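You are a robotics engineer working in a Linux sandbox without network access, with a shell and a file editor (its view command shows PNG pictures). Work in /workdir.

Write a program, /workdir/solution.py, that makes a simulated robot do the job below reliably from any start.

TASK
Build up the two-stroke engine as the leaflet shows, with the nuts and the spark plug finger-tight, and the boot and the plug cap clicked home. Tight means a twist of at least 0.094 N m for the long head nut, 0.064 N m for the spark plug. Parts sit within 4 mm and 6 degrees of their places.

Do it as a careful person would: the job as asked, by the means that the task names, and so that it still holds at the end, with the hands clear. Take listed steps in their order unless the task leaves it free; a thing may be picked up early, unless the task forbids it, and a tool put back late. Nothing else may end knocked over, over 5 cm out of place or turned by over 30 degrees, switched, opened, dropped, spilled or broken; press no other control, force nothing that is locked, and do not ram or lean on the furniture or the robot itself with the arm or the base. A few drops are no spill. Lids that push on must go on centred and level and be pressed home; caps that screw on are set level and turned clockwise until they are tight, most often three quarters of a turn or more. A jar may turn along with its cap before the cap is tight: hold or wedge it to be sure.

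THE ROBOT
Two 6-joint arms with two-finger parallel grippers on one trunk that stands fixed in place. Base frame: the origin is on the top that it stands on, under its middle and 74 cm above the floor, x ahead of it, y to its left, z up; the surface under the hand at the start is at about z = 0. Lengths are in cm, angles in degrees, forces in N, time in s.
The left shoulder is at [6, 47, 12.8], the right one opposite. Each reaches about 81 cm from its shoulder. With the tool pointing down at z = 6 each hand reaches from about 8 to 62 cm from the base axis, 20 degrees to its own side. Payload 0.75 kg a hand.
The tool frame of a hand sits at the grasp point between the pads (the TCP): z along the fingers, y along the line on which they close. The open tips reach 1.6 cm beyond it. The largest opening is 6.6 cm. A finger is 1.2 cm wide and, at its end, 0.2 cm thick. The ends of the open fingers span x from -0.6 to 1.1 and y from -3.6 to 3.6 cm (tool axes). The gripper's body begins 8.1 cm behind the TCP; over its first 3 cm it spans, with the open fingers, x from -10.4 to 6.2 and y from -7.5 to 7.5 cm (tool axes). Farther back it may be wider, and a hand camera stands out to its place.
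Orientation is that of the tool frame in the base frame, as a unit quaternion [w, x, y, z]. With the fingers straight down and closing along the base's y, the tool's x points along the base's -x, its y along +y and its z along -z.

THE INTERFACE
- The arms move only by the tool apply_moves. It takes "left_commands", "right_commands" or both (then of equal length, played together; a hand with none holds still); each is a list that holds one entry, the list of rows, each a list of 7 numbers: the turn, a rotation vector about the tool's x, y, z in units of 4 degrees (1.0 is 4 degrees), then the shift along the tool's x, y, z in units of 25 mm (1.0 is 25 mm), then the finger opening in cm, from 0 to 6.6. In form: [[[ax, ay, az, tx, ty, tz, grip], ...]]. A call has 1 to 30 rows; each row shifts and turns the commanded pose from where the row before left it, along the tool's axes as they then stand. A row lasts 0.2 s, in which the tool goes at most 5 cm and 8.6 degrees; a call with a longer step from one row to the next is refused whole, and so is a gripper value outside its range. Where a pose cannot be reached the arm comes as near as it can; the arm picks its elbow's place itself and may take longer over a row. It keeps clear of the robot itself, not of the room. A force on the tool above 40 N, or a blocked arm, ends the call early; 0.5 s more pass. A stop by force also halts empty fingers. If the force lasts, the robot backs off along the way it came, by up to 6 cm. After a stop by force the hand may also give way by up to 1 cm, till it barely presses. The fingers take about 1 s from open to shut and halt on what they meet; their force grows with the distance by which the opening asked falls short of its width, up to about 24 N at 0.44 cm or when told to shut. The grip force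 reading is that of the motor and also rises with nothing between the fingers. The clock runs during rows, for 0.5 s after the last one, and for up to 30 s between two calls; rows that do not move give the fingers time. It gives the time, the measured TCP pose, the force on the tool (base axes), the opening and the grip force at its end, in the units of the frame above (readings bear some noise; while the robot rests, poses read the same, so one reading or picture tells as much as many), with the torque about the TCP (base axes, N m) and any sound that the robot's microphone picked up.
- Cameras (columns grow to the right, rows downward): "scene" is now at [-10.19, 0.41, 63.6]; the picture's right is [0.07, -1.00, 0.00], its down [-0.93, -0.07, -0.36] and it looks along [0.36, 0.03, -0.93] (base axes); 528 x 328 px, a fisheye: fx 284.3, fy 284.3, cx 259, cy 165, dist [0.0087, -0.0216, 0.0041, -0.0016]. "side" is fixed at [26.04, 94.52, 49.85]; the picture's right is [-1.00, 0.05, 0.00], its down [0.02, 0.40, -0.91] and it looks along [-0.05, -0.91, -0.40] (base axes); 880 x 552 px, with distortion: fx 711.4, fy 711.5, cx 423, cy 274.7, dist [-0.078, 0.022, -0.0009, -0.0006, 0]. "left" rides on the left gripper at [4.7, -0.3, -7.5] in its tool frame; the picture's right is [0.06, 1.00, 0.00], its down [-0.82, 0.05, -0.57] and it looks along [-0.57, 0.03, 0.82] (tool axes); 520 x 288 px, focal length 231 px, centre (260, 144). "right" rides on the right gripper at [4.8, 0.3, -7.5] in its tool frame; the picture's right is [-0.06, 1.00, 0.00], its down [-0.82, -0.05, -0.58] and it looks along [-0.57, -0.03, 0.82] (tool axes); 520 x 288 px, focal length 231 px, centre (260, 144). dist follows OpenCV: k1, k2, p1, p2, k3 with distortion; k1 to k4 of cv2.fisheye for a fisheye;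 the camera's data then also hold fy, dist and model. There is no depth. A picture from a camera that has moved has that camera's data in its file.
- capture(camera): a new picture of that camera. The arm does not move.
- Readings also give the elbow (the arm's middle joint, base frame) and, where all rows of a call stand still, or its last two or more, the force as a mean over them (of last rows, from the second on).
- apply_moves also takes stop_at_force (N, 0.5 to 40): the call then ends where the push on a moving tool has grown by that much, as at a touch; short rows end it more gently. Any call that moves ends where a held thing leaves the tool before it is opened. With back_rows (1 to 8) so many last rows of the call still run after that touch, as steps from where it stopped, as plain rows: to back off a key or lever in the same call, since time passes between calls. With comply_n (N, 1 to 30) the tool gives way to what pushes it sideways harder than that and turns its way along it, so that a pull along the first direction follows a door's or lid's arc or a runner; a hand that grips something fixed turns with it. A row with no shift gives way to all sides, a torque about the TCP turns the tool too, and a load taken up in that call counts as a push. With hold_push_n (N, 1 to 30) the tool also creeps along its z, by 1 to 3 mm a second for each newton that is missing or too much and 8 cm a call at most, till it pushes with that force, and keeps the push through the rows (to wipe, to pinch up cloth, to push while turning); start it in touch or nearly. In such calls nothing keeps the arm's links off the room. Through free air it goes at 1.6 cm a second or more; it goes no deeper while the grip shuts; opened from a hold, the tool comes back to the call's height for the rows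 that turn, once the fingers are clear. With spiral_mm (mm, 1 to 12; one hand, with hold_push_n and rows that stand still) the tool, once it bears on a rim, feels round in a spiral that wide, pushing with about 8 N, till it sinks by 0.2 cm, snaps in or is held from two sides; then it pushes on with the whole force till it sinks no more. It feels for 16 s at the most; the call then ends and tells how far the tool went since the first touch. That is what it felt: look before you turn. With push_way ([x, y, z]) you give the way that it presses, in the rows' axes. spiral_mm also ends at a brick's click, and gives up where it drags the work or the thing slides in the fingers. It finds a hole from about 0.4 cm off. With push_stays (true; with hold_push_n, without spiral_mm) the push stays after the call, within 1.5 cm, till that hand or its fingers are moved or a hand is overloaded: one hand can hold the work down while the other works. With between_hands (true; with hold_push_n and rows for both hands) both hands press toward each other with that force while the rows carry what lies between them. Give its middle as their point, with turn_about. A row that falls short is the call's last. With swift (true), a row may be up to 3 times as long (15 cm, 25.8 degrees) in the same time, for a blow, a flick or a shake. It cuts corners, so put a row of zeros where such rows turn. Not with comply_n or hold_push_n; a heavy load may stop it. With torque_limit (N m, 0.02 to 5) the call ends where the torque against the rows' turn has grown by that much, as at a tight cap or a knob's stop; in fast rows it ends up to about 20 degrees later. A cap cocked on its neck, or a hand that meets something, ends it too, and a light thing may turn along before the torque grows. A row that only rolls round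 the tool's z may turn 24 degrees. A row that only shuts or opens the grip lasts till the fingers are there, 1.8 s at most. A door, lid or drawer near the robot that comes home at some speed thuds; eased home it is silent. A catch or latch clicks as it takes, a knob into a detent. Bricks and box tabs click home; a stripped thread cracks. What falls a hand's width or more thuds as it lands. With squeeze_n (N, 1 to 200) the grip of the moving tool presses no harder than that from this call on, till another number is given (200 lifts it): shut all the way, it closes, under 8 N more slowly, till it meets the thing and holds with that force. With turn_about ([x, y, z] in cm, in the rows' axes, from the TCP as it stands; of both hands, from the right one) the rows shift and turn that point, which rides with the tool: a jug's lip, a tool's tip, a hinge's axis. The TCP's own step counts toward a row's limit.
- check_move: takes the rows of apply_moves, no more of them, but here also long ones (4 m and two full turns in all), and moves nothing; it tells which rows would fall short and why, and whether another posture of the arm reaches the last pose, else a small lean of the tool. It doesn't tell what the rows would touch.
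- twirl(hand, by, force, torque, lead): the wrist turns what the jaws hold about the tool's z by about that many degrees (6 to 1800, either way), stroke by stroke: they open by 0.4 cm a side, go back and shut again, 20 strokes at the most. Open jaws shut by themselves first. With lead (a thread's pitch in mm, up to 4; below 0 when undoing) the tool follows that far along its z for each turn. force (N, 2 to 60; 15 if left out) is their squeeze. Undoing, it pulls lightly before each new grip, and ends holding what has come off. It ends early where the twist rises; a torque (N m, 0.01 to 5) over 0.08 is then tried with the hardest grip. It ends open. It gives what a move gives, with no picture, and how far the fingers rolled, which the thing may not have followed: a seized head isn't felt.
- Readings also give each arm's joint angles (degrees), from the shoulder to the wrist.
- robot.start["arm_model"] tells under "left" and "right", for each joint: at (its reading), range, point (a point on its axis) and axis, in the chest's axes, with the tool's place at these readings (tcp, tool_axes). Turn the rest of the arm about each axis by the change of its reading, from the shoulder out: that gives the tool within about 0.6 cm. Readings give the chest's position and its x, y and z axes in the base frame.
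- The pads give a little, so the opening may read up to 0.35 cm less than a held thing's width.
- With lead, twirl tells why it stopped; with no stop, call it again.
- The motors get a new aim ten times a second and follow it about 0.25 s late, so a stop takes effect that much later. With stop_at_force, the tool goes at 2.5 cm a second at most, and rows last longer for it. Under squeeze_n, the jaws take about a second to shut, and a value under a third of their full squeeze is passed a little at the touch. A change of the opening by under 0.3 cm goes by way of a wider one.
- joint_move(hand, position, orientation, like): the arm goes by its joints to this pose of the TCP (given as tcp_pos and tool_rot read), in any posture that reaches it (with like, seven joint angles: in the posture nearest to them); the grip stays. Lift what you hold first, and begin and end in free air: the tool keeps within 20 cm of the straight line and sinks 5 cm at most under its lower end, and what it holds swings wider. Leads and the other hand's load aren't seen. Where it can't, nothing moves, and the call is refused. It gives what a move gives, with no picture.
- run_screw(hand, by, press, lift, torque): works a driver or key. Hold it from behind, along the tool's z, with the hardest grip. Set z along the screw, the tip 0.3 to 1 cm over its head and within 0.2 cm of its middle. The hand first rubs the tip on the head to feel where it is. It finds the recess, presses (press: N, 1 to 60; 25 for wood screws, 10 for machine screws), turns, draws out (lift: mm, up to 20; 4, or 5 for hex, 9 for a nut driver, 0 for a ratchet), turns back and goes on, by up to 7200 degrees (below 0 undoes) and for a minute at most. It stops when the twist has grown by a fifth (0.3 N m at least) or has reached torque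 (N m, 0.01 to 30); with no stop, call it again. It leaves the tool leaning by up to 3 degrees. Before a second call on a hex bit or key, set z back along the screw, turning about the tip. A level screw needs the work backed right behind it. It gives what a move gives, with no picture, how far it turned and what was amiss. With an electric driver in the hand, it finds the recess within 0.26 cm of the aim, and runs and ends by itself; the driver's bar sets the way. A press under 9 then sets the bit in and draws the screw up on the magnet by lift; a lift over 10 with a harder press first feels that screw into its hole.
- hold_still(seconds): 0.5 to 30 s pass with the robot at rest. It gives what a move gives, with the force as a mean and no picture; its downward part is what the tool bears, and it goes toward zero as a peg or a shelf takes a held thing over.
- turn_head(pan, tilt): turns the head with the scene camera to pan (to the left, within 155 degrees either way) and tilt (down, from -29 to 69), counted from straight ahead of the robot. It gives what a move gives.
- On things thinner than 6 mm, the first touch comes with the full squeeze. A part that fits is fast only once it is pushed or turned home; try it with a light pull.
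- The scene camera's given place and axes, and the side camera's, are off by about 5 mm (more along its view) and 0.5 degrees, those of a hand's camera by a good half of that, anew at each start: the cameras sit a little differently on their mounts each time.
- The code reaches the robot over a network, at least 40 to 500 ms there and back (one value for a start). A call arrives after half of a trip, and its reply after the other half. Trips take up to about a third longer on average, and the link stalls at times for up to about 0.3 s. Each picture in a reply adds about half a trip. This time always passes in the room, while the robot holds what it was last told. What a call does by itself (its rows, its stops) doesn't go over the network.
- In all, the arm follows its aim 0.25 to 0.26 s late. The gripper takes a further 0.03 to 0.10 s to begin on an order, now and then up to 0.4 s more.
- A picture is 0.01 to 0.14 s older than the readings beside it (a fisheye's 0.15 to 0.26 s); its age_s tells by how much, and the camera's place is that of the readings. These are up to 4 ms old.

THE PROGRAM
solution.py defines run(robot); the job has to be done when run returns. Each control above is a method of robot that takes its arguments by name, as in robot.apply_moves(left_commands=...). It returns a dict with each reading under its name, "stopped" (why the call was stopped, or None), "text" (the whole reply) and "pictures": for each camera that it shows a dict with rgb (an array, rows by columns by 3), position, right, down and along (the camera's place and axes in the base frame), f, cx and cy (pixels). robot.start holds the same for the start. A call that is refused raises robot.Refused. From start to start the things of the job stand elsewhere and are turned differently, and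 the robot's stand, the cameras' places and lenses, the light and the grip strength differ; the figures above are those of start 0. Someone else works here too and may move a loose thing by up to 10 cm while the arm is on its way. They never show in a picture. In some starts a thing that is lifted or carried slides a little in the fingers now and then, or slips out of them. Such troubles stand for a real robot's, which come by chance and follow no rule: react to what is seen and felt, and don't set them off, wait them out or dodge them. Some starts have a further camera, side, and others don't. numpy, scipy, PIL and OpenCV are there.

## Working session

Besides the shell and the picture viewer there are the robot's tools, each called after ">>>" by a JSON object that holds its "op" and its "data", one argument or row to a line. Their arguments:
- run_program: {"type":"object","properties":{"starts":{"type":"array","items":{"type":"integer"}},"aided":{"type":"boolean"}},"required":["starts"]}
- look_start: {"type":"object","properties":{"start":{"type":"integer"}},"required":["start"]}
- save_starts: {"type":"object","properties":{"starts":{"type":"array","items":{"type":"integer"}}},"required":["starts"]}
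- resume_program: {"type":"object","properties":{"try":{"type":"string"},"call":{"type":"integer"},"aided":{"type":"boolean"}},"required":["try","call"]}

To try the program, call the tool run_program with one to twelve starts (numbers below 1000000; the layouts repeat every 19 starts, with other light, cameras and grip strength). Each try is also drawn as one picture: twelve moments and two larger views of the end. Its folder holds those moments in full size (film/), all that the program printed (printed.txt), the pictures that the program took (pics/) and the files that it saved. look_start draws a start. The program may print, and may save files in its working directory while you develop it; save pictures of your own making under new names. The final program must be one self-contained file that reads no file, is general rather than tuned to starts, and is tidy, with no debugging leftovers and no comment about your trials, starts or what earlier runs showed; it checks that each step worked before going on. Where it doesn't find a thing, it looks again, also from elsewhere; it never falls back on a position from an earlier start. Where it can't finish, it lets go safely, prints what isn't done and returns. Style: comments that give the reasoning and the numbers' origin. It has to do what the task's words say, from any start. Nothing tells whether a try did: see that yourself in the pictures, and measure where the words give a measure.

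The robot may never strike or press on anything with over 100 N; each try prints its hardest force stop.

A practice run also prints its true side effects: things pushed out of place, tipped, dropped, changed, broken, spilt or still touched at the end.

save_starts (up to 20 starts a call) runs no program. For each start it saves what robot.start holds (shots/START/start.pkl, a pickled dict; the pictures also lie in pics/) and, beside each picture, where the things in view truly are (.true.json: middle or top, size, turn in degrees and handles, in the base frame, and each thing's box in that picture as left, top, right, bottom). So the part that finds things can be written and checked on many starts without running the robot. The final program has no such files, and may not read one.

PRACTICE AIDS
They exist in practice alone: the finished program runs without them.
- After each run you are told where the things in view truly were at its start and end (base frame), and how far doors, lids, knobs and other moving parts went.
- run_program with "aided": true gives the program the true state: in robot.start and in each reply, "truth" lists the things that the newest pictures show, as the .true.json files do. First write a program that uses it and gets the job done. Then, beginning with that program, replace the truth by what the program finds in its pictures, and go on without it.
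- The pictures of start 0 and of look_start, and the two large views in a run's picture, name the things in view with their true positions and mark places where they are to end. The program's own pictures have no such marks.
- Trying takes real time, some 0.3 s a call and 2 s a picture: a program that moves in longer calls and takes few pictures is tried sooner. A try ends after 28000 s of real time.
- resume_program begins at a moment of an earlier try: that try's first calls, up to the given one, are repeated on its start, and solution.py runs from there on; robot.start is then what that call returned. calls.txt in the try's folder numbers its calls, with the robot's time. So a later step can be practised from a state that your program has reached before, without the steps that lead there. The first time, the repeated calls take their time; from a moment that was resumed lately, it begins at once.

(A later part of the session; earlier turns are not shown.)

```bash
cd /workdir; cat src/c_things.py src/d_belief.py src/e_arm.py
```

```text
# ======================================================================================
# The things, measured from close pictures. A part's frame has its origin under its middle and
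# the base frame's axes when the part sits in its place; the engine's is on the table under the bore.
# ======================================================================================

STUDS = [(2.1, 2.5), (-2.1, -2.5), (2.1, -2.5), (-2.1, 2.5)]    # crosswise, the order for the nuts
MAT_LOW, MAT_HIGH = np.array([-12, -38, 0]), np.array([14, 38, 0.9])
DECK, STUD_TOP, INLET = 11.2, 22.05, (0, 8.4, 8.57)
PEGS = (-17.5, -22.5, -27.5, -32.5)


def crankcase():
    case = dict(paint="grey", axis=0, sides=32)
    solids = [box(-6.5, 6.5, -11, 11, 0.9, 1.58, "blue"), box(-2.94, 2.94, -3.5, 3.5, 8, DECK, "grey"),
              rod(4.44, -3.55, 3.55, at=(0, 6.16), **case), rod(3.82, -5.52, -3.68, at=(0, 6.16), **case),
              rod(2.86, -3.2, 3.2, at=(-7.18, 4.96), **case), rod(1.91, 12.37, 15.9, "grey", sides=32),
              rod(2.07, DECK - 0.1, DECK + 0.01, "grey", sides=32),
              rod(0.8, DECK, 12.4, "grey", edged=False), rod(1.2, 3.5, 5.6, at=(0, 6.16), edged=False, **case)]
    # The inlet block is four walls round the pocket's floor.
    solids += [box(x0, x1, y0, y1, 1.58, top, "grey") for x0, x1, y0, y1, top in (
        (-2.36, 2.36, 3, 7.08, INLET[2]), (-2.36, 2.36, 9.73, 10.77, INLET[2]), (-1.53, 1.53, 7.08, 9.73, 5.9),
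        (-2.36, -1.53, 7.08, 9.73, INLET[2]), (1.53, 2.36, 7.08, 9.73, INLET[2]))]
    solids += [rod(0.28, DECK, STUD_TOP, "grey", at, sides=16) for at in STUDS]
    solids += [rod(0.64, 1.58, 2.07, "grey", (x, y), sides=12) for x in (-5.2, 5.2) for y in (-9.7, 9.7)]
    return Shape(solids, 0.2)


def bench():
    """The mat, and on it the crankcase's stops and the wooden holders and pegs."""
    solids = [box(*np.c_[MAT_LOW, MAT_HIGH].flat, "mat"), rod(1.3, 0.9, 2.3, "wood", (6.5, -29), bores=[(6.5, -29, 0.7)]),
              rod(0.45, 0.9, 1.25, "wood", (6.5, -34.5), sides=12)]
    for s in (-1, 1):
        solids += [box(6.62 * s, 8.07 * s, -5, 5, 0.9, 1.55, "wood"), box(-3.5, 3.5, 11.13 * s, 12.6 * s, 0.9, 1.55, "wood"),
                   box(-7.7, -4.3, 20 + 1.5 * s, 20 + 2.1 * s, 0.9, 3.4, "wood")]
        solids += [box(x - 1.05, x + 1.05, 30 + 2.4 * s, 30 + 3.2 * s, 0.9, 1.9, "wood") for x in (-6, 5.5)]
    for y in PEGS:
        solids += [rod(r, 0.9, top, "wood", (x, y), sides=12) for r, top, x in ((0.5, 1.8, -7.5), (0.24, 2.2, -7.5), (0.22, 1.25, -1.5))]
    return Shape(solids, 0.3)


def leaflet():
    """An A3 card that leans back by 30 degrees on its stand; its origin is at the lower edge."""
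    face = [(x, y, z) for y in (-21.2, 21.2) for x, z in ((0, 0.18), (15.24, 26.3), (15.26, 26.29), (0.02, 0.17))]
    return Shape([Solid(face, "grey"), box(0.3, 17, -21.2, 21.2, 0, 0.2, "grey", edged=False),
                  Solid([(x, y, z) for y in (-19, 19) for x, z in ((0.5, 0.1), (17, 0.1), (13, 21))], "grey", edged=False)], 0.4)


def holes(bore, stud):
    return [(0, 0, bore)] + [(x, y, stud) for x, y in STUDS]


def barrel():
    def stub(r, y0, y1):
        return Solid([(x, y, z) for x, z in ring(r, 24, 0, 2.03) for y in (y0, y1)], "grey")
    solids = [plate(5.8, 6.8, 0.6, 6.2, 6.6, "grey", bores=holes(2.02, 0.36)), plate(5.8, 6.8, 0.6, 0, 0.6, "grey"),
              stub(1.29, -3, -6.23), stub(1.53, -6.23, -6.8)]
    for i in range(6):
        fin = plate(5.8, 10.4, 0.9, 5.38 - 0.84 * i, 5.68 - 0.84 * i, "grey")
        # The three lower fins stop short of the exhaust stub.
        solids.append(fin if i < 3 else Solid(fin.points + np.outer(fin.points[:, 1] < 0, 1.8 * Y), "grey"))
    return Shape(solids + [box(-2.4, 2.4, -2.9, 2.9, 0.3, 6.15, "grey", edged=False)], 0.2)


def head():
    bores = holes(0.72, 0.37)
    solids = [plate(5.75, 10.35, 0.75, 0, 1.1, "grey"), rod(1.14, 1.1, 2.8, "grey", bores=bores[:1])]
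    solids += [rod(0.8, 1.1, 2.8, "grey", bore[:2], bores=[bore]) for bore in bores[1:]]
    fins = [(-2.72, 2.72, y) for y in (1.35, 3.69, 4.34, 4.98)] + [(-1.4, 1.4, 2.5), (0.9, 2.72, 0.45), (-2.72, -0.9, 0.45)]
    return Shape(solids + [box(x0, x1, s * y - 0.12, s * y + 0.12, 1.1, 2.7, "grey") for x0, x1, y in fins for s in (-1, 1)], 0.2)


def reed():
    wedge = [(1.37 * x, half * y, z) for x in (-1, 1) for y in (-1, 1) for half, z in ((1.12, 2.47), (1.12, 1.72), (0.2, 0))]
    return Shape([box(-2.17, 2.17, -2.24, 2.24, 2.47, 3.52, "blue"), Solid(wedge, "blue"),
                  lathe([(1.03, 3.52), (1.03, 4.6), (0.83, 4.8)], "blue")], 0.15)


def boot():
    return Shape([rod(1.6, 0, 3.2, "grey", bores=[(0, 0, 1.15)]), rod(1.68, 0.38, 1.12, "grey", bores=[(0, 0, 1.6)])], 0.15)


def plug():
    return Shape([rod(0.62, 0, 1.1, "grey"), rod(0.94, 1.1, 1.35, "grey"), rod(0.76, 1.35, 1.6, "grey"),
                  rod(0.91, 1.6, 2.7, "grey", sides=6), rod(0.54, 2.7, 5.72, "grey"), rod(0.26, 5.72, 6.65, "grey", sides=16)], 0.1)


def cap():
    dome = [(0.92 * np.cos(a), 4.35 + np.sin(a)) for a in np.radians([0, 25, 50, 75])]
    return Shape([lathe([(0.92, 0)] + dome, "red")], 0.1)


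def finger(side):
    """A finger in the tool's frame with the jaws shut. Its pad toes in by 6 degrees, so that the
    tip pinches first. Only the long edges near the tip are sharp enough to fit."""
    def section(z):
        return [(x, side * y, z) for x in (-0.11 - 0.36 * (1.6 - z), 0.87 + 0.197 * (1.6 - z))
                for y in (-0.018 + 0.1007 * (1.6 - z), 0.15 + 0.4515 * (1.6 - z))]
    shape = Shape([Solid(section(1.6) + section(-3.2), "grey"),
                   box(-2.6, 2.65, 0.4 * side, 2.9 * side, -6.2, -4.2, "grey", edged=False),
                   Solid(section(-3.1) + section(-4.5), "grey", edged=False)], 0.1)
    x, y, z = np.abs(shape.edge[:, 0] - 0.38), np.abs(shape.edge[:, 1]), shape.edge[:, 2]
    outer = y > 0.1 + 0.3 * (1.6 - z)
    shape.length = shape.length * (z > -2.2) * ((z > 1.55) | (x > 0.4) & (outer == (shape.edge[:, 0] > 0.38)))
    return shape


TABLE = np.array([39, 59])    # how far the table surely goes on from the engine
CRANKCASE, BENCH, LEAFLET, FINGERS = crankcase(), bench(), leaflet(), {side: finger(side) for side in (-1, 1)}
HOLDERS = Shape(BENCH.solids[1:], 5)
SHAPES = {"reed block": reed(), "boot": boot(), "barrel": barrel(), "head": head(), "spark plug": plug(), "plug cap": cap(),
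          "green gasket": Shape([plate(5.8, 7.0, 0.6, 0, 0.16, "green", bores=holes(2.12, 0.41))], 0.15),
          "copper gasket": Shape([plate(5.8, 6.6, 0.6, 0, 0.16, "copper", bores=holes(2.12, 0.41))], 0.15),
          "washer": Shape([rod(0.745, 0, 0.28, "brass", sides=32, bores=[(0, 0, 0.34)])], 0.08),
          "nut": Shape([rod(0.745, 0, 2.2, "grey", sides=6, bores=[(0, 0, 0.32)]),
                        lathe([(0.745, 2.2), (0.66, 2.28)], "grey", sides=6)], 0.08)}
WEIGHTS = {"barrel": 4.0, "head": 2.0, "reed block": 0.4, "spark plug": 0.4}    # N; the others are slight
# Where the mat's holders would have the gaskets and the washers. The other parts lie anywhere;
# they are looked for from big to small, since a small shape fits into any big patch.
HELD_READY = [("green gasket", (-6, 30, 1.9)), ("copper gasket", (5.5, 30, 1.9))] + [("washer", (-7.5, y, 1.8)) for y in PEGS]
SCATTERED = ["barrel", "head", "reed block", "plug cap", "boot", "spark plug", "nut", "nut", "nut", "nut"]


@dataclass
class Kind:
    """How a part is gripped and built in."""
    on: str              # what it goes onto
    seat: tuple          # its origin there, in that thing's frame
    grips: list          # heights on its axis, each with its width and the directions for the jaws to close in
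    turns: object        # the turns about its axis under which it looks the same
    entry: float         # how far over its seat it first meets what it goes onto
    let_go: float        # how far over its seat it is let go, or sits before it is pressed or screwed
    play: float          # how far it may be off sideways as it enters
    clicks: bool = False
    pitch: float = 0
    tight: float = 0     # N m, as the task asks


ROUND, HEX, TWO_WAYS = range(0, 360, 15), range(0, 360, 60), (0, 180)
# The gaskets are let go early because the hand's body would meet the studs, the washers
# because the fingertips would meet the fins. The plug's hexagon ends up out of reach between the nuts.
KINDS = {
    "reed block": Kind("crankcase", (0, 8.4, 6.1), [(2.95, 4.34, TWO_WAYS), (2.95, 4.48, (90, 270))], TWO_WAYS, 2.5, 0.2, 0.15),
    "boot": Kind("reed block", (0, 0, 3.85), [(1.9, 3.2, ROUND)], ROUND, 0.95, 0.2, 0.1, clicks=True),
    "green gasket": Kind("crankcase", (0, 0, DECK), [(0.08, 5.8, TWO_WAYS)], TWO_WAYS, 10.85, 3, 0.11),
    "barrel": Kind("crankcase", (0, 0, 11.37), [(5.3, 5.8, TWO_WAYS)], (0,), 10.65, 0, 0.07),
    "copper gasket": Kind("crankcase", (0, 0, 17.97), [(0.08, 5.8, TWO_WAYS)], TWO_WAYS, 4.05, 1, 0.11),
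    "head": Kind("crankcase", (0, 0, 18.14), [(0.85, 5.75, TWO_WAYS)], TWO_WAYS, 3.85, 0, 0.07),
    "washer": Kind("crankcase", (0, 0, 20.95), [(0.14, 1.49, ROUND)], ROUND, 1.05, 0.5, 0.045),
    "nut": Kind("crankcase", (0, 0, 21.25), [(1.1, 1.29, range(30, 360, 60)), (1.1, 1.49, HEX)], HEX, 0.8, 0.6, 0.05,
                pitch=0.1, tight=0.094),
    "spark plug": Kind("head", (0, 0, 1.63), [(3.8, 1.08, ROUND)], HEX, 1.17, 0.45, 0.08, pitch=0.125, tight=0.064),
    "plug cap": Kind("spark plug", (0, 0, 2.88), [(3.0, 1.84, ROUND)], ROUND, 3.8, 0.2, 0.08, clicks=True)}


# ======================================================================================
# What is known: one Kalman filter over the things' poses and the arms' and cameras' errors.
# ======================================================================================

def spread(shift, tilt, rise=None, yaw=None):
    """The covariance of a nudge from its deviations; those along and about z may differ."""
    return np.diag([shift, shift, shift if rise is None else rise, tilt, tilt, tilt if yaw is None else yaw]) ** 2.0


def pivoted(covariance, lever):
    """The same doubt, with the turns about the point that lies lever away from the origin."""
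    A = np.eye(6)
    A[:3, 3:] = np.radians(np.cross(np.eye(3), lever))
    return A @ covariance @ A.T


class Unknown:
    """A pose, or six joint angles, with its six rows in the filter."""

    def __init__(self, belief, value, covariance):
        self.belief, self.rows = belief, np.arange(6) + len(belief.covariance)
        belief.covariance = np.pad(belief.covariance, (0, 6))
        belief.unknowns.append(self)
        self.reset(value, covariance)

    @property
    def covariance(self):
        return self.belief.covariance[np.ix_(self.rows, self.rows)]

    def reset(self, value, covariance):
        self.value = value
        self.loosen(covariance, keep=0)

    def loosen(self, covariance, keep=1.0):
        """Add doubt, after scaling the old error by keep."""
        self.belief.covariance[self.rows] *= keep
        self.belief.covariance[:, self.rows] *= keep
        self.belief.covariance[np.ix_(self.rows, self.rows)] += covariance

    def shifted(self, d):
        return self.value + d if self.value.ndim == 1 else nudged(self.value, d)


class Belief:
    def __init__(self):
        self.unknowns, self.covariance = [], np.zeros((0, 0))

    def linear(self, chain, unknowns):
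        """The pose chain(), its change with the unknowns that it depends on, and its covariance."""
        T, J = chain(), np.zeros((6, len(self.covariance)))
        for unknown in unknowns:
            value = unknown.value
            for row, d in zip(unknown.rows, 1e-4 * np.eye(6)):
                unknown.value = unknown.shifted(d)
                J[:, row] = slight(chain(), T) / 1e-4
                unknown.value = value
        return T, J, J @ self.covariance @ J.T

    def learn(self, chain, unknowns, d, H):
        """Take in a fit which found chain() to be nudged by d, with the information H in all."""
        T0, J, covariance = self.linear(chain, unknowns)
        gained, values = H - np.linalg.inv(covariance), [u.value for u in self.unknowns]
        change, reached = np.zeros(len(self.covariance)), np.zeros(6)
        # The first errors are some degrees, too much for one linear step.
        for _ in range(1 + 2 * (np.abs(d).max() > 0.3)):
            if change.any():
                T, J, covariance = self.linear(chain, unknowns)
                reached = offset(T, T0)
            gain = self.covariance @ J.T @ np.linalg.inv(np.eye(6) + gained @ covariance)
            change = gain @ (H @ d - gained @ (reached - J @ change))
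            for unknown, value in zip(self.unknowns, values):
                unknown.value = value
                unknown.value = unknown.shifted(change[unknown.rows])
        self.covariance = self.covariance - gain @ gained @ J @ self.covariance
        self.covariance = (self.covariance + self.covariance.T) / 2


class Thing(Unknown):
    """A thing with its pose: in the base frame, or in the tool's frame while a hand holds it."""

    def __init__(self, belief, name, shape, T, covariance):
        super().__init__(belief, T, covariance)
        self.name, self.shape, self.weight = name, shape, WEIGHTS.get(name, 0.1)
        self.hand, self.built_in, self.clicked = None, False, False
        self.turned = 0           # degrees that it has been screwed in
        self.made_sure = False    # whether it has just been seen from close by

    @property
    def T(self):
        return self.hand.tool() @ self.value if self.hand else self.value

    @property
    def middle(self):
        return place(self.T, self.shape.middle)


# ======================================================================================
# An arm. Its joints stick, so it is steered joint by joint, each aim leading by the friction.
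# ======================================================================================

# From the arm's model: shoulder to elbow (set off by CROOK degrees), on to the wrist, on to the TCP.
UPPER_ARM, CROOK, FOREARM, HAND = 30.594, 11.31, 30.0, 20.0
# The joints' ranges, less a margin and less the stretched elbow and straight wrist.
JOINT_LOW, JOINT_HIGH = np.array([[-170, -99, 28, -168, 12, -169], [170, 66, 170, 168, 122, 169]])
DOWN = np.diag([-1.0, 1, -1])
WIDE = 6.6
PINCH = np.array([0.38, 0, 1.2])    # the middle of the pads' tips, in the tool's frame
STIFFNESS = np.array([3.6, 3.6, 3.2, 0.45, 0.55, 0.31])    # N m for a degree that a joint trails its aim
JITTER = np.array([0.07, 0.09, 0.11, 0.13, 0.13, 0.1])    # degrees by which a joint's short move misses
# What a joint's aim must lead it by, in degrees: four shares of the arm's weight that the motors
# don't bear, six pulls that change with the posture, and six frictions. Each arm learns its own.
DRAG = np.r_[0.2, 0.55, 0.4, -0.08, np.zeros(6), 0.28, 0.45, 0.42, 0.15, 0.15, 0.28]
DRAG_SPREAD = np.r_[0.15, 0.2, 0.15, 0.08, np.full(6, 0.2), 0.08, 0.12, 0.12, 0.07, 0.07, 0.07]


def about(axis, degrees):
    """Rotation matrices about one axis for any number of angles."""
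    K = np.cross(np.eye(3), axis)
    a = np.radians(degrees)[..., None, None]
    return np.eye(3) + np.sin(a) * K + (1 - np.cos(a)) * (K @ K)


def forward(shoulder, q):
    """The tool's poses and the elbow's places for joint angles q (..., 6)."""
    waist = about(Z, q[..., 0])
    elbow = shoulder + UPPER_ARM * (waist @ about(Y, q[..., 1] + CROOK))[..., 2]
    forearm = waist @ about(Y, q[..., 1] + q[..., 2])
    T = np.tile(np.eye(4), (*q.shape[:-1], 1, 1))
    T[..., :3, :3] = forearm @ about(Z, q[..., 3]) @ about(Y, q[..., 4]) @ about(Z, q[..., 5])
    T[..., :3, 3] = elbow + FOREARM * forearm[..., 2] + HAND * T[..., :3, 2]
    return T, elbow


def inverse(shoulder, T):
    """Joint angles, elbow up, for the tool's poses T (..., 4, 4); out of reach it is stretched."""
    def arc(y, x):
        return np.degrees(np.arctan2(y, x))

    def corner(side, other, opposite):
        return np.degrees(np.arccos(np.clip((side ** 2 + other ** 2 - opposite ** 2) / (2 * side * other), -1, 1)))
    x, y, z = np.moveaxis(T[..., :3, 3] - HAND * T[..., :3, 2] - shoulder, -1, 0)
    reach, lean = np.sqrt(x * x + y * y + z * z), arc(np.hypot(x, y), z)
    upper, fore = lean - corner(UPPER_ARM, reach, FOREARM) - CROOK, lean + corner(FOREARM, reach, UPPER_ARM)
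    M = np.swapaxes(about(Z, arc(y, x)) @ about(Y, fore), -1, -2) @ T[..., :3, :3]
    return np.stack([arc(y, x), upper, fore - upper, arc(M[..., 1, 2], M[..., 0, 2]),
                     arc(np.hypot(M[..., 0, 2], M[..., 1, 2]), M[..., 2, 2]), arc(M[..., 2, 1], -M[..., 2, 0])], -1)


def leeway(q):
    """Degrees to the nearest joint's limit; below zero the angles cannot be taken up."""
    return np.minimum(q - JOINT_LOW, JOINT_HIGH - q).min(-1)


def down(newtons):
    return np.r_[-newtons * Z, 0, 0, 0]


def read_pose(reply, side):
    w, x, y, z = reply[side + "_tool_rot"]
    return pose(reply[side + "_tcp_pos"], Rotation.from_quat([x, y, z, w]).as_matrix())


class Arm:
    def __init__(self, robot, side, belief):
        self.robot, self.side, self.load = robot, side, None
        self.shoulder = np.array([6, 47 if side == "left" else -47, 12.8])
        self.parking = pose((24, self.shoulder[1], 31), DOWN)    # above everything, out of the other's way
        # The true hand is off its readings by a constant error in each joint, a shift of the
        # base, and a small rest that changes with the posture. The camera sits a little off, too.
        self.errors = Unknown(belief, np.zeros(6), 1.8 ** 2 * np.eye(6))
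        self.base = Unknown(belief, np.eye(4), spread(0.25, 0.03))
        self.rest = Unknown(belief, np.zeros(6), spread(0.05, 0.12))
        self.lens = View(robot.start["pictures"][side])
        self.mount = Unknown(belief, inv(read_pose(robot.start, side)) @ self.lens.T, spread(0.3, 0.35))
        self.unknowns = [self.errors, self.base, self.rest, self.mount]
        self.drag, self.drag_doubt = DRAG.copy(), np.diag(DRAG_SPREAD ** 2)
        self.q, self.grip = None, WIDE
        self.note(robot.start)
        self.aim, self.adrift = self.q, True

    def note(self, reply):
        """Take the joint angles from a reply; the TCP's reading is the finer one and trims them."""
        self.reply, self.width = reply, reply[self.side + "_grip_width"]
        heard = re.findall(r"\b(snap|pop)\b", reply["text"].partition("heard:")[2]) if self.load else ()
        for sound in heard:
            self.load.clicked = sound == "snap"
        q = np.delete(reply[self.side + "_joint angles"], 2)
        if self.side == "left":
            q = q * (-1, 1, 1, -1, 1, -1)
        T = forward(self.shoulder, q)[0]
        weights = 1 / np.array([0.015] * 3 + [0.06] * 3)
        J, gap = self.jacobian(q, np.zeros(3)) * weights[:, None], offset(read_pose(reply, self.side), T) * weights
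        q = q + np.linalg.solve(J.T @ J + np.eye(6) / 0.04 ** 2, J.T @ gap)
        if self.q is not None:
            keep = np.exp(-length(q - self.q) / 25)
            self.rest.value = self.rest.value * keep
            self.rest.loosen((1 - keep ** 2) * spread(0.05, 0.12), keep)
            keep = np.r_[np.ones(4), np.full(6, 0.99 * keep ** 0.4), np.ones(6)]
            self.drag = self.drag * keep
            self.drag_doubt = self.drag_doubt * np.outer(keep, keep) + np.diag((1 - keep ** 2) * DRAG_SPREAD ** 2)
        self.q = q

    def jacobian(self, q, point):
        """The nudge of a point of the tool for one degree of each joint."""
        T = forward(self.shoulder, q + np.vstack([np.zeros(6), 1e-4 * np.eye(6)]))[0] @ pose(point)
        return np.array([slight(moved, T[0]) for moved in T[1:]]).T / 1e-4

    def tool(self):
        """The true pose of the tool, as far as it is known."""
        return nudged(self.base.value @ forward(self.shoulder, self.q + self.errors.value)[0], self.rest.value)

    def camera(self):
        return self.tool() @ self.mount.value

    def joints(self, T):
        """The readings at which the tool truly has the pose or poses T."""
        T = np.array(T)
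        T[..., :3, 3] -= self.rest.value[:3]
        T[..., :3, :3] = turn(-self.rest.value[3:]) @ T[..., :3, :3]
        return inverse(self.shoulder, inv(self.base.value) @ T) - self.errors.value

    def send(self, aims, **options):
        """Play one row for each aim, more where a step is too long. False if a torque limit ended it."""
        rows, longest = [], np.array([4.6, 8]) * (3 if options.get("swift") else 1)
        for aim in aims:
            for parts in itertools.count(1):
                T = forward(self.shoulder, np.linspace(self.aim, aim, parts + 1))[0]
                steps = [(step[:3, 3], rotvec(step)) for step in np.linalg.inv(T[:-1]) @ T[1:]]
                if (length(steps) < longest).all():
                    break
            rows += [[*map(float, spin / 4), *map(float, shift / 2.5), float(self.grip)] for shift, spin in steps]
            self.aim = aim
        for i in range(0, len(rows), 30):
            reply = self.robot.apply_moves(**{self.side + "_commands": [rows[i:i + 30]]}, **options)
            self.note(reply)
            if reply["stopped"] or "short by" in reply["text"]:
                # The robot has put its aim somewhere near the hand, we don't know just where.
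                self.aim, self.adrift = self.q, True
                if "torque_limit" in options and "torque" in str(reply["stopped"]):
                    return False
                raise Trouble(f"the {self.side} arm stopped: {reply['stopped'] or 'out of reach'}")
        return True

    def sync(self):
        """In free air, a joint move to where the hand is makes its aim known again."""
        aim = self.q + self.lead(self.q)
        T = forward(self.shoulder, aim)[0]
        x, y, z, w = Rotation.from_matrix(T[:3, :3]).as_quat().tolist()
        try:
            self.note(self.robot.joint_move(hand=self.side, position=T[:3, 3].tolist(), orientation=[w, x, y, z],
                                            like=list(self.reply[self.side + "_joint angles"])))
        except self.robot.Refused:
            return    # too near something; the next occasion will do
        self.aim, self.adrift = aim, False

    def drag_terms(self, q, way):
        """The factors of the drag's entries for each joint, at q and moving that way (-1, 0 or 1)."""
        T, elbow = forward(self.shoulder, q + np.vstack([np.zeros(6), 1e-3 * np.eye(6)]))
        heights = np.c_[elbow[:, 2] / 30, (T[:, 2, 3] - HAND * T[:, 2, 2]) / 30, T[:, 2, 2], T[:, 2, 0]]
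        levers = (heights[1:] - heights[0]) / np.radians(1e-3)
        levers[:3, 2:] *= STIFFNESS[4] / STIFFNESS[1]
        return np.c_[levers, np.eye(6), np.diag(way)]

    def lead(self, q, way=np.zeros(6), push=np.zeros(6)):
        """How far the aims must lead q for the hand to bear its load and give a push (N and N m)."""
        wrench = np.r_[(push[:3] + (self.load.weight if self.load else 0) * Z) * np.degrees(0.01), push[3:]]
        return self.drag_terms(q, way) @ self.drag + wrench @ self.jacobian(q, PINCH) / STIFFNESS

    def follow(self, path, push=None, **options):
        """Take the joints through path, a row for each entry, and end with no lead for friction
        left, so that they do not creep on. With no push it is free air, where a miss teaches the drag."""
        steps = np.diff(path, axis=0, prepend=[self.q])
        if np.abs(steps).max() > 35:
            raise Trouble(f"the {self.side} wrist would have to flip")
        ways = np.sign(steps) * (np.abs(steps) > 0.003)
        wrench = np.zeros(6) if push is None else np.asarray(push, float)
        aims = [q + self.lead(q, way, wrench) for q, way in zip(path, ways)]
        done = self.send([*aims, aims[-1], path[-1] + self.lead(path[-1], push=wrench)], **options)
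        if done and push is None:
            moved = ways[-1] != 0
            A, miss = self.drag_terms(self.q, ways[-1])[moved], (aims[-1] - self.q - self.lead(self.q, ways[-1]))[moved]
            gain = self.drag_doubt @ A.T @ np.linalg.inv(A @ self.drag_doubt @ A.T + 0.15 ** 2 * np.eye(len(A)))
            self.drag, self.drag_doubt = self.drag + gain @ np.clip(miss, -0.7, 0.7), self.drag_doubt - gain @ A @ self.drag_doubt
        return done

    def line(self, T, speed=1.0, **options):
        """Move the tool straight to T by speed cm a row, slowing at the end."""
        here = self.tool()
        d = offset(T, here)
        count = 1 + int(1.5 * max(length(d[:3]), length(d[3:]) / 4) / speed)
        shares = np.sin(np.linspace(0, np.pi / 2, count + 1)[1:])
        return self.follow(self.joints(many_nudged(here, np.outer(shares, d))), **options)

    def gap(self, T, point):
        return offset(T @ pose(point), self.tool() @ pose(point))

    def step(self, T, point, tolerance, **options):
        """Move a point of the tool, and its axes, toward where they are in T. tolerance holds six
        lengths and angles that count alike. Every joint that moves ends a little off, so only those
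        move that are expected to do more good than harm. False if there are none."""
        gap = self.gap(T, point) / tolerance
        J = self.jacobian(self.q + self.errors.value, point) / np.array(tolerance)[:, None]
        best, change = gap @ gap - 0.5, None
        for chosen in list(itertools.product((0, 1), repeat=6))[1:]:
            turns = np.linalg.lstsq(J * chosen, gap, rcond=None)[0]
            loss = ((gap - J @ turns) ** 2).sum() + ((JITTER * J * chosen) ** 2).sum()
            if loss < best and np.abs(turns).max() < 10:
                best, change = loss, turns * chosen
        return change is not None and self.follow([self.q + 0.6 * change, self.q + change], **options)

    def settle(self, T, point, tolerance, tries=6):
        """Take steps till the point is within tolerance or none would help. Returns the gap left."""
        for _ in range(tries):
            if np.abs(self.gap(T, point) / tolerance).max() < 1 or not self.step(T, point, tolerance):
                break
        return self.gap(T, point)

    def jaws(self, opening, **options):
        self.grip = float(np.clip(opening, 0, WIDE))
        return self.send([self.aim] * 2, **options)
```

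```bash
cd /workdir; cat src/f_scene.py src/g_finding.py
```

```text
# ======================================================================================
# The scene: looking at the things, and moving a hand among them without touching any.
# ======================================================================================

def hand_points():
    """Points on the gripper and a finger, each with the radius that covers the gaps between them."""
    def cover(solid, spacing, radius):
        points = solid.skin(spacing)
        return np.c_[points, np.full(len(points), radius)]
    body = [box(-1.8, 2.1, -7.6, 7.6, -10.3, -7.9, "grey"), box(-3.6, 3.2, -2.3, 2.3, -14, -9, "grey"),
            box(-11, -4, -2.7, 2.7, -14, -11.5, "grey"), box(-9.6, -7, -2.7, 2.7, -11.5, -9.9, "grey"),
            box(-3, 3, -3, 3, -22, -14, "grey")]
    body = [cover(solid, 1.6, 0.8) for solid in body] + [cover(box(2.5, 6.1, -0.9, 0.9, -9.2, -7.2, "grey"), 0.7, 0.3)]
    fine, coarse = cover(FINGERS[1].solids[0], 0.3, 0.1), cover(FINGERS[1].solids[0], 0.8, 0.3)
    return np.vstack(body), np.vstack([fine[fine[:, 2] > -0.2], coarse[coarse[:, 2] <= -0.2],
                                       cover(box(-2.5, 2.5, 0.6, 2.7, -7.5, -4.2, "grey"), 1.1, 0.5)])


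BODY_POINTS, FINGER_POINTS = hand_points()


def hand_at(opening):
    finger = FINGER_POINTS + (0, opening / 2, 0, 0)
    return np.vstack([BODY_POINTS, finger, finger * (1, -1, 1, 1)])


# The robot's own fixed parts: the head's mast on its foot, and each arm's base with its box behind.
MAST = Shape([rod(5.3, 0, 7, "grey", edged=False), Solid([(x - 0.16 * z, y, z) for z in (5, 50) for x, y in ring(3)], "grey")], 5)
ARM_BASE = Shape([rod(11.4, 0, 1.5, "grey", sides=8, phase=22.5), rod(7, 0, 8, "grey"), rod(5, 8, 15, "grey"), box(-20, 0, -4.5, 4.5, 0, 5, "grey")], 5)


class Room:
    """The obstacles for one arm at one moment, leaving out some things and, if alone, the other arm."""

    def __init__(self, scene, arm, without=(), alone=False):
        self.arm, self.bench, self.rng = arm, inv(scene.bench.T), scene.rng
        other = scene.other(arm)
        clouds = [place(t.T, t.shape.skin(0.8 if t.shape is LEAFLET else 0.3)) for t in scene.things
                  if t not in (scene.bench, arm.load, *without)]
        wood = BENCH.skin(0.3)
        clouds += [place(scene.bench.T, wood[wood[:, 2] > 1]), MAST.skin(1.0)]
        clouds += [ARM_BASE.skin(1.0) + a.shoulder * (1, 1, 0) for a in (arm, other)]
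        self.tree = cKDTree(np.vstack(clouds))
        self.other = cKDTree(self.points(other, other.q[None], other.width, None)[0][0] + 1000 * alone * Z)

    @staticmethod
    def points(arm, q, opening, load):
        """Points on the forearm, the hand and what it holds (a shape and its pose), with their radii."""
        local = hand_at(opening)
        if load:
            skin = place(load[1], load[0].skin(0.7))
            local = np.vstack([local, np.c_[skin, np.full(len(skin), 0.2)]])
        T, elbow = forward(arm.shoulder, q + arm.errors.value)
        wrist = T[:, :3, 3] - HAND * T[:, :3, 2]
        forearm = elbow[:, None] + (wrist - elbow)[:, None] * np.linspace(0, 1, 13)[:, None]
        points = np.concatenate([local[:, :3] @ np.swapaxes(T[:, :3, :3], 1, 2) + T[:, None, :3, 3], forearm], 1)
        return place(arm.base.value, points), np.r_[local[:, 3], np.full(13, 3.8)]

    def clearance(self, q, opening, load=None, enough=2.5, higher=0):
        """The gap between the arm and everything else at each of the joint angles q (n, 6),
        with the table taken to be so much higher."""
        points, radii = self.points(self.arm, q, opening, load)
        gap = np.empty(points.shape[:2])
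        for part, radius in ((slice(None, -13), 0.8), (slice(-13, None), 3.8)):
            gap[:, part] = self.tree.query(points[:, part], distance_upper_bound=enough + radius)[0]
        on_bench = place(self.bench, points)
        beside = np.maximum(np.maximum(MAT_LOW - on_bench, on_bench - MAT_HIGH)[..., :2].max(-1), 0)
        over_mat = on_bench[..., 2] - MAT_HIGH[2]
        floor = np.minimum(on_bench[..., 2] - np.reshape(higher, (-1, 1)),
                           np.where(beside > 0, np.hypot(beside, np.maximum(over_mat, 0)), over_mat))
        # Walls and doors may stand close beside and behind the robot, so it keeps over its table.
        walls = np.minimum(66 - np.abs(points[..., 1]), points[..., 0] + 22)
        gap = (np.minimum(np.minimum(gap, floor), walls) - radii).min(1)
        return np.minimum(np.minimum(gap, enough), self.other.query(points[:, ::5], distance_upper_bound=11)[0].min(1) - 8)

    def route(self, goal, margin):
        """Corners of a way in joint space to goal that keeps the margin, or None. Near its two
        ends it may come as close as they are. It tries straight, then over the top, then at random."""
        arm, rng = self.arm, self.rng
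        load = arm.load and (arm.load.shape, arm.load.value)
        ends, opening = np.array([arm.q, goal]), max(arm.width, arm.grip)
        gaps = self.clearance(ends, opening, load, margin)

        def free(a, b):
            q = np.linspace(a, b, 2 + int(travel(a, b) / max(margin, 1.5)))
            away = np.maximum(travel(q[:, None], ends) - 7, 0)
            need = np.minimum(margin, (gaps - 0.25 + 0.2 * away).min(1))
            # On the way it stays over the tallest part, since parts may not be where they were seen.
            higher = np.minimum(0.5 * away.min(1), 7)
            return all((self.clearance(q[i::4], opening, load, margin, higher[i::4]) >= need[i::4]).all()
                       for i in range(min(4, len(q))))

        def lifted(q, height):
            higher = inverse(arm.shoulder, raised(forward(arm.shoulder, q)[0], height))
            return higher if leeway(higher) > 0 else np.clip(q - (0, 1.3 * height, 0, 0, 0, 0), JOINT_LOW, JOINT_HIGH)

        def shortened(way):
            if len(way) < 3:
                return way
            last = next(i for i in range(len(way) - 1, 0, -1) if i == 1 or free(way[0], way[i]))
            return way[:1] + shortened(way[last:])
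        if free(*ends):
            return list(ends)
        trees = [[[q]] for q in ends]
        for attempt in range(400):
            mine, theirs = trees[attempt % 2], trees[1 - attempt % 2]
            if attempt < 8:
                way, target = mine[-1], lifted(mine[0][0], 5 + 6 * (attempt // 2))
            else:
                target = ends[0] + rng.random() * (ends[1] - ends[0]) + rng.normal(size=6) * (20, 25, 25, 20, 20, 25) - (0, 15, 0, 0, 0, 0)
                target = np.clip(target, JOINT_LOW, JOINT_HIGH)
                way = min(mine, key=lambda w: travel(w[-1], target))
                target = way[-1] + (target - way[-1]) * min(1, 30 / travel(way[-1], target))
            if free(way[-1], target):
                mine.append(way + [target])
                for meeting in sorted(theirs, key=lambda w: travel(w[-1], target))[:3]:
                    if free(target, meeting[-1]):
                        whole = mine[-1] + meeting[::-1]
                        return shortened(whole[::-1] if attempt % 2 else whole)
        return None


def travel(a, b):
    """About how many cm the hand moves between two sets of joint angles."""
    return length((a - b) * (0.9, 0.9, 0.7, 0.4, 0.45, 0.22))


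class Scene:
    def __init__(self, robot):
        self.robot, self.belief, self.things, self.rng = robot, Belief(), [], np.random.default_rng(0)
        self.arms = [Arm(robot, side, self.belief) for side in ("left", "right")]
        self.head = Unknown(self.belief, np.eye(4), spread(0.6, 0.5))    # the scene camera
        self.bench = self.crankcase = None
        self.margin = 5.0    # cm that the arms keep off things; less once they are calibrated
        self.mishaps = 0     # in the present step

    def other(self, arm):
        return self.arms[arm is self.arms[0]]

    def add(self, name, shape, T, covariance):
        self.things.append(Thing(self.belief, name, shape, T, covariance))
        return self.things[-1]

    def floor(self, points):
        """The height of the mat or the table under the points."""
        p = place(inv(self.bench.T), points)[..., :2]
        return self.bench.T[2, 3] + MAT_HIGH[2] * ((p > MAT_LOW[:2]) & (p < MAT_HIGH[:2])).all(-1)

    def move(self, arm, goal, speed=4.5):
        """Take the arm round the obstacles to the joint angles goal, by up to speed cm a row."""
        if arm.adrift:
            arm.sync()
        way = Room(self, arm).route(goal, self.margin) if leeway(goal) > -3 else None
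        if way is None:
            raise Trouble(f"the {arm.side} arm finds no way")
        path = []
        for a, b in zip(way, way[1:]):
            # Speed up and slow down within about three rows.
            count = 3 + int(max(travel(a, b) / speed, np.abs(a - b).max() / (4 * speed)))
            pace = np.minimum(np.minimum(np.arange(count), np.arange(count)[::-1]) + 0.5, 2.5).cumsum()
            path += list(a + np.outer(pace / pace[-1], b - a))
        arm.follow(path, swift=True)

    def parked(self, arm):
        return travel(arm.q, arm.joints(arm.parking)) < 8

    def park(self, arm):
        if not self.parked(arm):
            self.move(arm, arm.joints(arm.parking))

    def go(self, arm, T, speed=4.5):
        """Take the tool to the pose T. One arm works at a time, so the other is parked first."""
        self.park(self.other(arm))
        self.move(arm, arm.joints(T), speed)

    def overview(self):
        """A picture from the head, whose camera is off by about 5 mm and half a degree."""
        view = View(self.robot.capture(camera="scene")["pictures"]["scene"])
        self.head.reset(view.T, spread(0.6, 0.5))
        return view

    def look(self, arm, wanted=None, fingers=False):
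        """Take a picture with the hand's camera and learn from the known things in it.
        Returns the view, whose scores tell how well each thing was borne out."""
        view = View(self.robot.capture(camera=arm.side)["pictures"][arm.side])
        self.study(view, arm, wanted, fingers)
        return view

    def study(self, view, arm, wanted=None, fingers=False):
        """Fit the held part, the biggest things in the view, and those wanted; arm None is the head.
        wanted gives for each thing the covariance of how it may have moved."""
        camera, errors = (arm.camera, arm.unknowns) if arm else (lambda: self.head.value, [self.head])
        held, slack = [arm.load] if arm and arm.load else [], dict(wanted or {})
        for thing in held:
            # It may have slid between the pads, swung about them, or rolled if it is round.
            slack[thing] = pivoted(np.diag([0.3, 0.03, 0.35, 1, 5, 1.5]) ** 2, PINCH - thing.value[:3, 3])
            slack[thing][3:, 3:] += np.outer(*[thing.value[:3, 2]] * 2) * 10 ** 2 * (len(KINDS[thing.name].turns) > 2)

        def jaw(side):
            return inv(arm.mount.value) @ pose((0, side * arm.width / 2, 0))

        def seen(thing):
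            return inv(arm.mount.value) @ thing.value if thing in held else inv(camera()) @ thing.T

        def size(thing):
            middle = place(seen(thing), thing.shape.middle)
            return thing.shape.radius / length(middle) * view.inside(view.project(middle), -60)

        def hiding(thing):
            return ([(FINGERS[side], jaw(side)) for side in FINGERS if arm]
                    + [(t.shape, seen(t)) for t in self.things if t is not thing])
        for side in FINGERS if fingers else ():
            self.measure(view, FINGERS[side], lambda: jaw(side), [arm.mount], [])
        # Big, well-known things come first: they fix the camera for the small ones.
        rest = sorted((t for t in self.things if t not in (self.crankcase, self.bench, *slack)), key=size)
        landmarks = [self.crankcase, self.bench] + [t for t in rest[::-1][:4] if size(t) > 0.03]
        for thing in dict.fromkeys([*held, *landmarks, *slack]):
            thing.loosen(spread(0.005, 0.01) * (thing is not self.bench))
            unknowns = [thing, arm.mount] if thing in held else [thing, *errors]
            view.scores[thing] = self.measure(view, thing.shape, lambda: seen(thing), unknowns, hiding(thing), slack.get(thing))
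        view.T = camera()
        view.on_bench = inv(self.bench.T) @ view.T
        view.fingers = [(FINGERS[side], jaw(side)) for side in FINGERS if arm]

    def measure(self, view, shape, chain, unknowns, others, slack=None):
        """Fit a shape whose pose in the camera's frame is chain(), and learn from it. Returns the share
        of its outline that was found. With slack, the first unknown is also taken to have jumped,
        and that is believed if it fits clearly better."""
        score, d, H = self.fit(view, shape, chain, unknowns, others, 20)
        if slack is not None:
            before = self.belief.covariance.copy()
            unknowns[0].loosen(slack)
            jumped = self.fit(view, shape, chain, unknowns, others, 0)
            if jumped[0] > max(score + 0.05, 0.25):
                say('    jumped',unknowns[0].name,round(score,2),round(jumped[0],2),jumped[1])
                score, d, H = jumped
            else:
                self.belief.covariance = before
        if score > 0.25:
            self.belief.learn(chain, unknowns, d, H)
        return score

    def fit(self, view, shape, chain, unknowns, others, caution):
        """The score, nudge and information of the best fit within the present doubt. Short outlines
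        match by chance: it takes 25 pixels, and caution pixels for each pixel of doubt."""
        outline = Outline(view, shape, chain(), others, 800)
        if outline.weight.sum() < 25:
            return 0.0, None, None
        T, _, covariance = self.belief.linear(chain, unknowns)
        information = np.linalg.inv(covariance)
        J = outline.misfit(T, 1)[2]
        doubt = np.sqrt(np.average(((J @ covariance) * J).sum(1), weights=outline.weight))
        if outline.weight.sum() < caution * doubt:
            return 0.0, None, None
        starts = [np.zeros(6)]
        if doubt > 1:
            rough = Outline(view, shape, T, others, 150)
            starts += list(search(lambda d, blur: rough.score(many_nudged(T, d), blur), covariance,
                                  1200 if doubt < 5 else 3000, 3))
        fits = [refine(outline, T, d, information, (2.5, 2, 1.5)) for d in starts]
        d, H = max(fits, key=lambda fit: outline.score(nudged(T, fit[0])) - 0.004 * fit[0] @ information @ fit[0])
        if doubt > 1:
            outline = Outline(view, shape, nudged(T, d), others, 800)
            d, H = refine(outline, T, d, information, (2, 1.5, 1.5))
        return float(outline.score(nudged(T, d))), d, H


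# ======================================================================================
# Finding the engine, calibrating the arms on it, and looking over the table.
# ======================================================================================

def slid_to_fit(view, shape, T, span, step):
    """The pose that the view bears out best when T slides by up to span (x, y) and turns a little."""
    outline = Outline(view, shape, inv(view.T) @ T, limit=150)
    shifts = itertools.product(*(np.arange(-s, s + step / 2, step) for s in span), np.arange(-12, 13, 2))
    poses = many_nudged(T, np.array([(x, y, 0, 0, 0, yaw) for x, y, yaw in shifts]))
    scores = [outline.score(inv(view.T) @ some, 2) for some in np.array_split(poses, 20)]
    return poses[np.argmax(np.concatenate(scores))]


def find_engine(scene):
    """Find the mat with the crankcase on it, and the leaflet, in a picture from the head."""
    for pan, tilt in ((0, 58), (15, 50), (-15, 66)):
        scene.robot.turn_head(pan=pan, tilt=tilt)
        view, scene.things = scene.overview(), []
        T = slid_to_fit(view, BENCH, pose((28, 0, 0)), (18, 15), 1.0)
        scene.bench = scene.add("bench", BENCH, T, spread(1, 0.01, 0.01, 1.5))
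        scene.measure(view, BENCH, lambda: inv(scene.head.value) @ scene.bench.T, [scene.bench, scene.head], [])
        view.T = scene.head.value
        scene.crankcase = scene.add("crankcase", CRANKCASE, scene.bench.T, spread(0.5, 0.05, 0.02, 0.5))
        T = slid_to_fit(view, LEAFLET, scene.bench.T @ pose((22, 0, 0)), (8, 16), 1.0)
        leaflet = scene.add("leaflet", LEAFLET, T, spread(1, 0.1, 0.05, 2))
        scene.study(view, None, {leaflet: None})
        if min(view.scores[t] for t in scene.things) > 0.3:
            return view
    raise Trouble("the engine is not to be seen")


def viewpoint(target, heading, tilt, distance):
    """The tool's pose for a look at target. The line of sight is 26 degrees off the fingers,
    which puts the target just between their tips."""
    R = turn(heading * Z) @ turn(-tilt * Y) @ DOWN
    return pose(target - R @ (turn(-26 * Y) @ Z * distance + (4.75, 0, -7.5)), R)


def calibrate(scene, arm):
    """Look at the crankcase from postures that differ in every joint, which tells their errors apart."""
    target, views = place(scene.bench.T, 8 * Z), []
    heading = bearing(target - arm.shoulder)
    arm.grip = WIDE
    for aside, tilt, distance in ((0, 10, 34), (35, 10, 30), (-35, 10, 30), (10, 35, 26), (-140, -25, 28),
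                                  (0, 25, 34), (70, 0, 32), (-70, 0, 32)):
        T = viewpoint(target, heading + np.sign(heading) * aside, tilt, distance)
        q = arm.joints(T)
        if len(views) < 5 and leeway(q) > 0 and Room(scene, arm).clearance(q[None], WIDE)[0] > 2:
            scene.go(arm, T)
            view = scene.look(arm, fingers=True)
            views += [view] * (view.scores[scene.crankcase] > 0.25)
    if len(views) < 3:
        raise Trouble(f"the {arm.side} hand's camera does not make out the crankcase")
    return views


def table_points(scene, spacing):
    """Points just over the mat and the table, as far as the hands reach, that nothing known covers."""
    p = np.stack(np.meshgrid(np.arange(-4, 62, spacing), np.arange(-56, 56, spacing), [0.0], indexing="ij"), -1).reshape(-1, 3)
    p[:, 2] = scene.floor(p) + 0.5
    free = length(p[:, :2]) > 5.5
    for arm in scene.arms:
        free &= length((p - arm.shoulder)[:, :2]) > 9
    for thing in scene.things:
        if thing.shape in (CRANKCASE, LEAFLET):
            local = place(inv(thing.T), p)[:, :2]
            free &= ~((local > thing.shape.low[:2] + 0.5) & (local < thing.shape.high[:2] - 0.5)).all(1)
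    return p, free


def sight_lines(scene, lens, camera, fingers, points, within, steep=0.55):
    """The directions to those of the points that a camera has in plain view; zero for the others."""
    Q = place(inv(camera), points)
    clear = (Q[:, 2] > 1) & lens.inside(lens.project(Q), 12) & (length(Q) < within)
    tall = [(t.shape, inv(camera) @ t.T) for t in scene.things if t.built_in or t.shape in (CRANKCASE, LEAFLET)]
    for shape, T in fingers + tall + [(MAST, inv(camera))]:
        back = inv(T)
        clear[clear] = shape.entry(back[:3, 3], Q[clear] @ back[:3, :3].T)[0] > 0.99
    lines = unit(points - camera[:3, 3])
    return lines * (clear & (lines[:, 2] < -steep))[:, None]


def tour(scene, points, views=(), sides=3, distance=33, most=8):
    """Take a hand's camera to the viewpoints that add most, one after the other, till the points have
    been seen from that many sides. Yields the arm at each."""
    rng, within = scene.rng, 1.5 * distance
    seen = [sight_lines(scene, v, scene.bench.T @ v.on_bench, v.fingers, points, within) for v in views]

    def new_side(lines, earlier):
        return lines.any(1) & np.all([(lines * other).sum(1) < 0.94 for other in earlier] or True, axis=0)
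    count = np.sum([new_side(lines, seen[:i]) for i, lines in enumerate(seen)] or [np.zeros(len(points))], axis=0)
    options = []
    for arm in scene.arms if (count < sides).any() else ():
        jaws = [(FINGERS[side], inv(arm.mount.value) @ pose((0, side * WIDE / 2, 0))) for side in FINGERS]
        tools = np.array([viewpoint(p, rng.uniform(0, 360), rng.uniform(-45, 20), distance)
                          for p in points[rng.integers(len(points), size=300)]])
        q, room = arm.joints(tools), Room(scene, arm, alone=True)
        options += [(arm, q[i], tools[i], sight_lines(scene, arm.lens, tools[i] @ arm.mount.value, jaws, points, within))
                    for i in np.nonzero(leeway(q) > 3)[0][:70] if room.clearance(q[i][None], WIDE, enough=3)[0] >= 2.5]
    for _ in range(min(most, len(options))):
        gains = np.array([new_side(lines, seen) @ (0.6 ** count * (count < sides)) for *_, lines in options])
        unparked = {arm: travel(arm.q, arm.joints(arm.parking)) for arm in scene.arms}
        best = np.argmax(gains / [80 + travel(arm.q, q) + unparked[scene.other(arm)] for arm, q, *_ in options])
        if gains[best] < 0.2 * len(points) / max(most, 8):
            return
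        arm, _, T, lines = options.pop(best)
        arm.grip = WIDE
        scene.go(arm, T)
        yield arm
        count = count + new_side(lines, seen)
        seen.append(lines)


def survey(scene, points, views, sides=3, distance=33, most=8):
    """The views, and as many more as it takes to see the points well."""
    return views + [scene.look(arm) for arm in tour(scene, points, views, sides, distance, most)]
```

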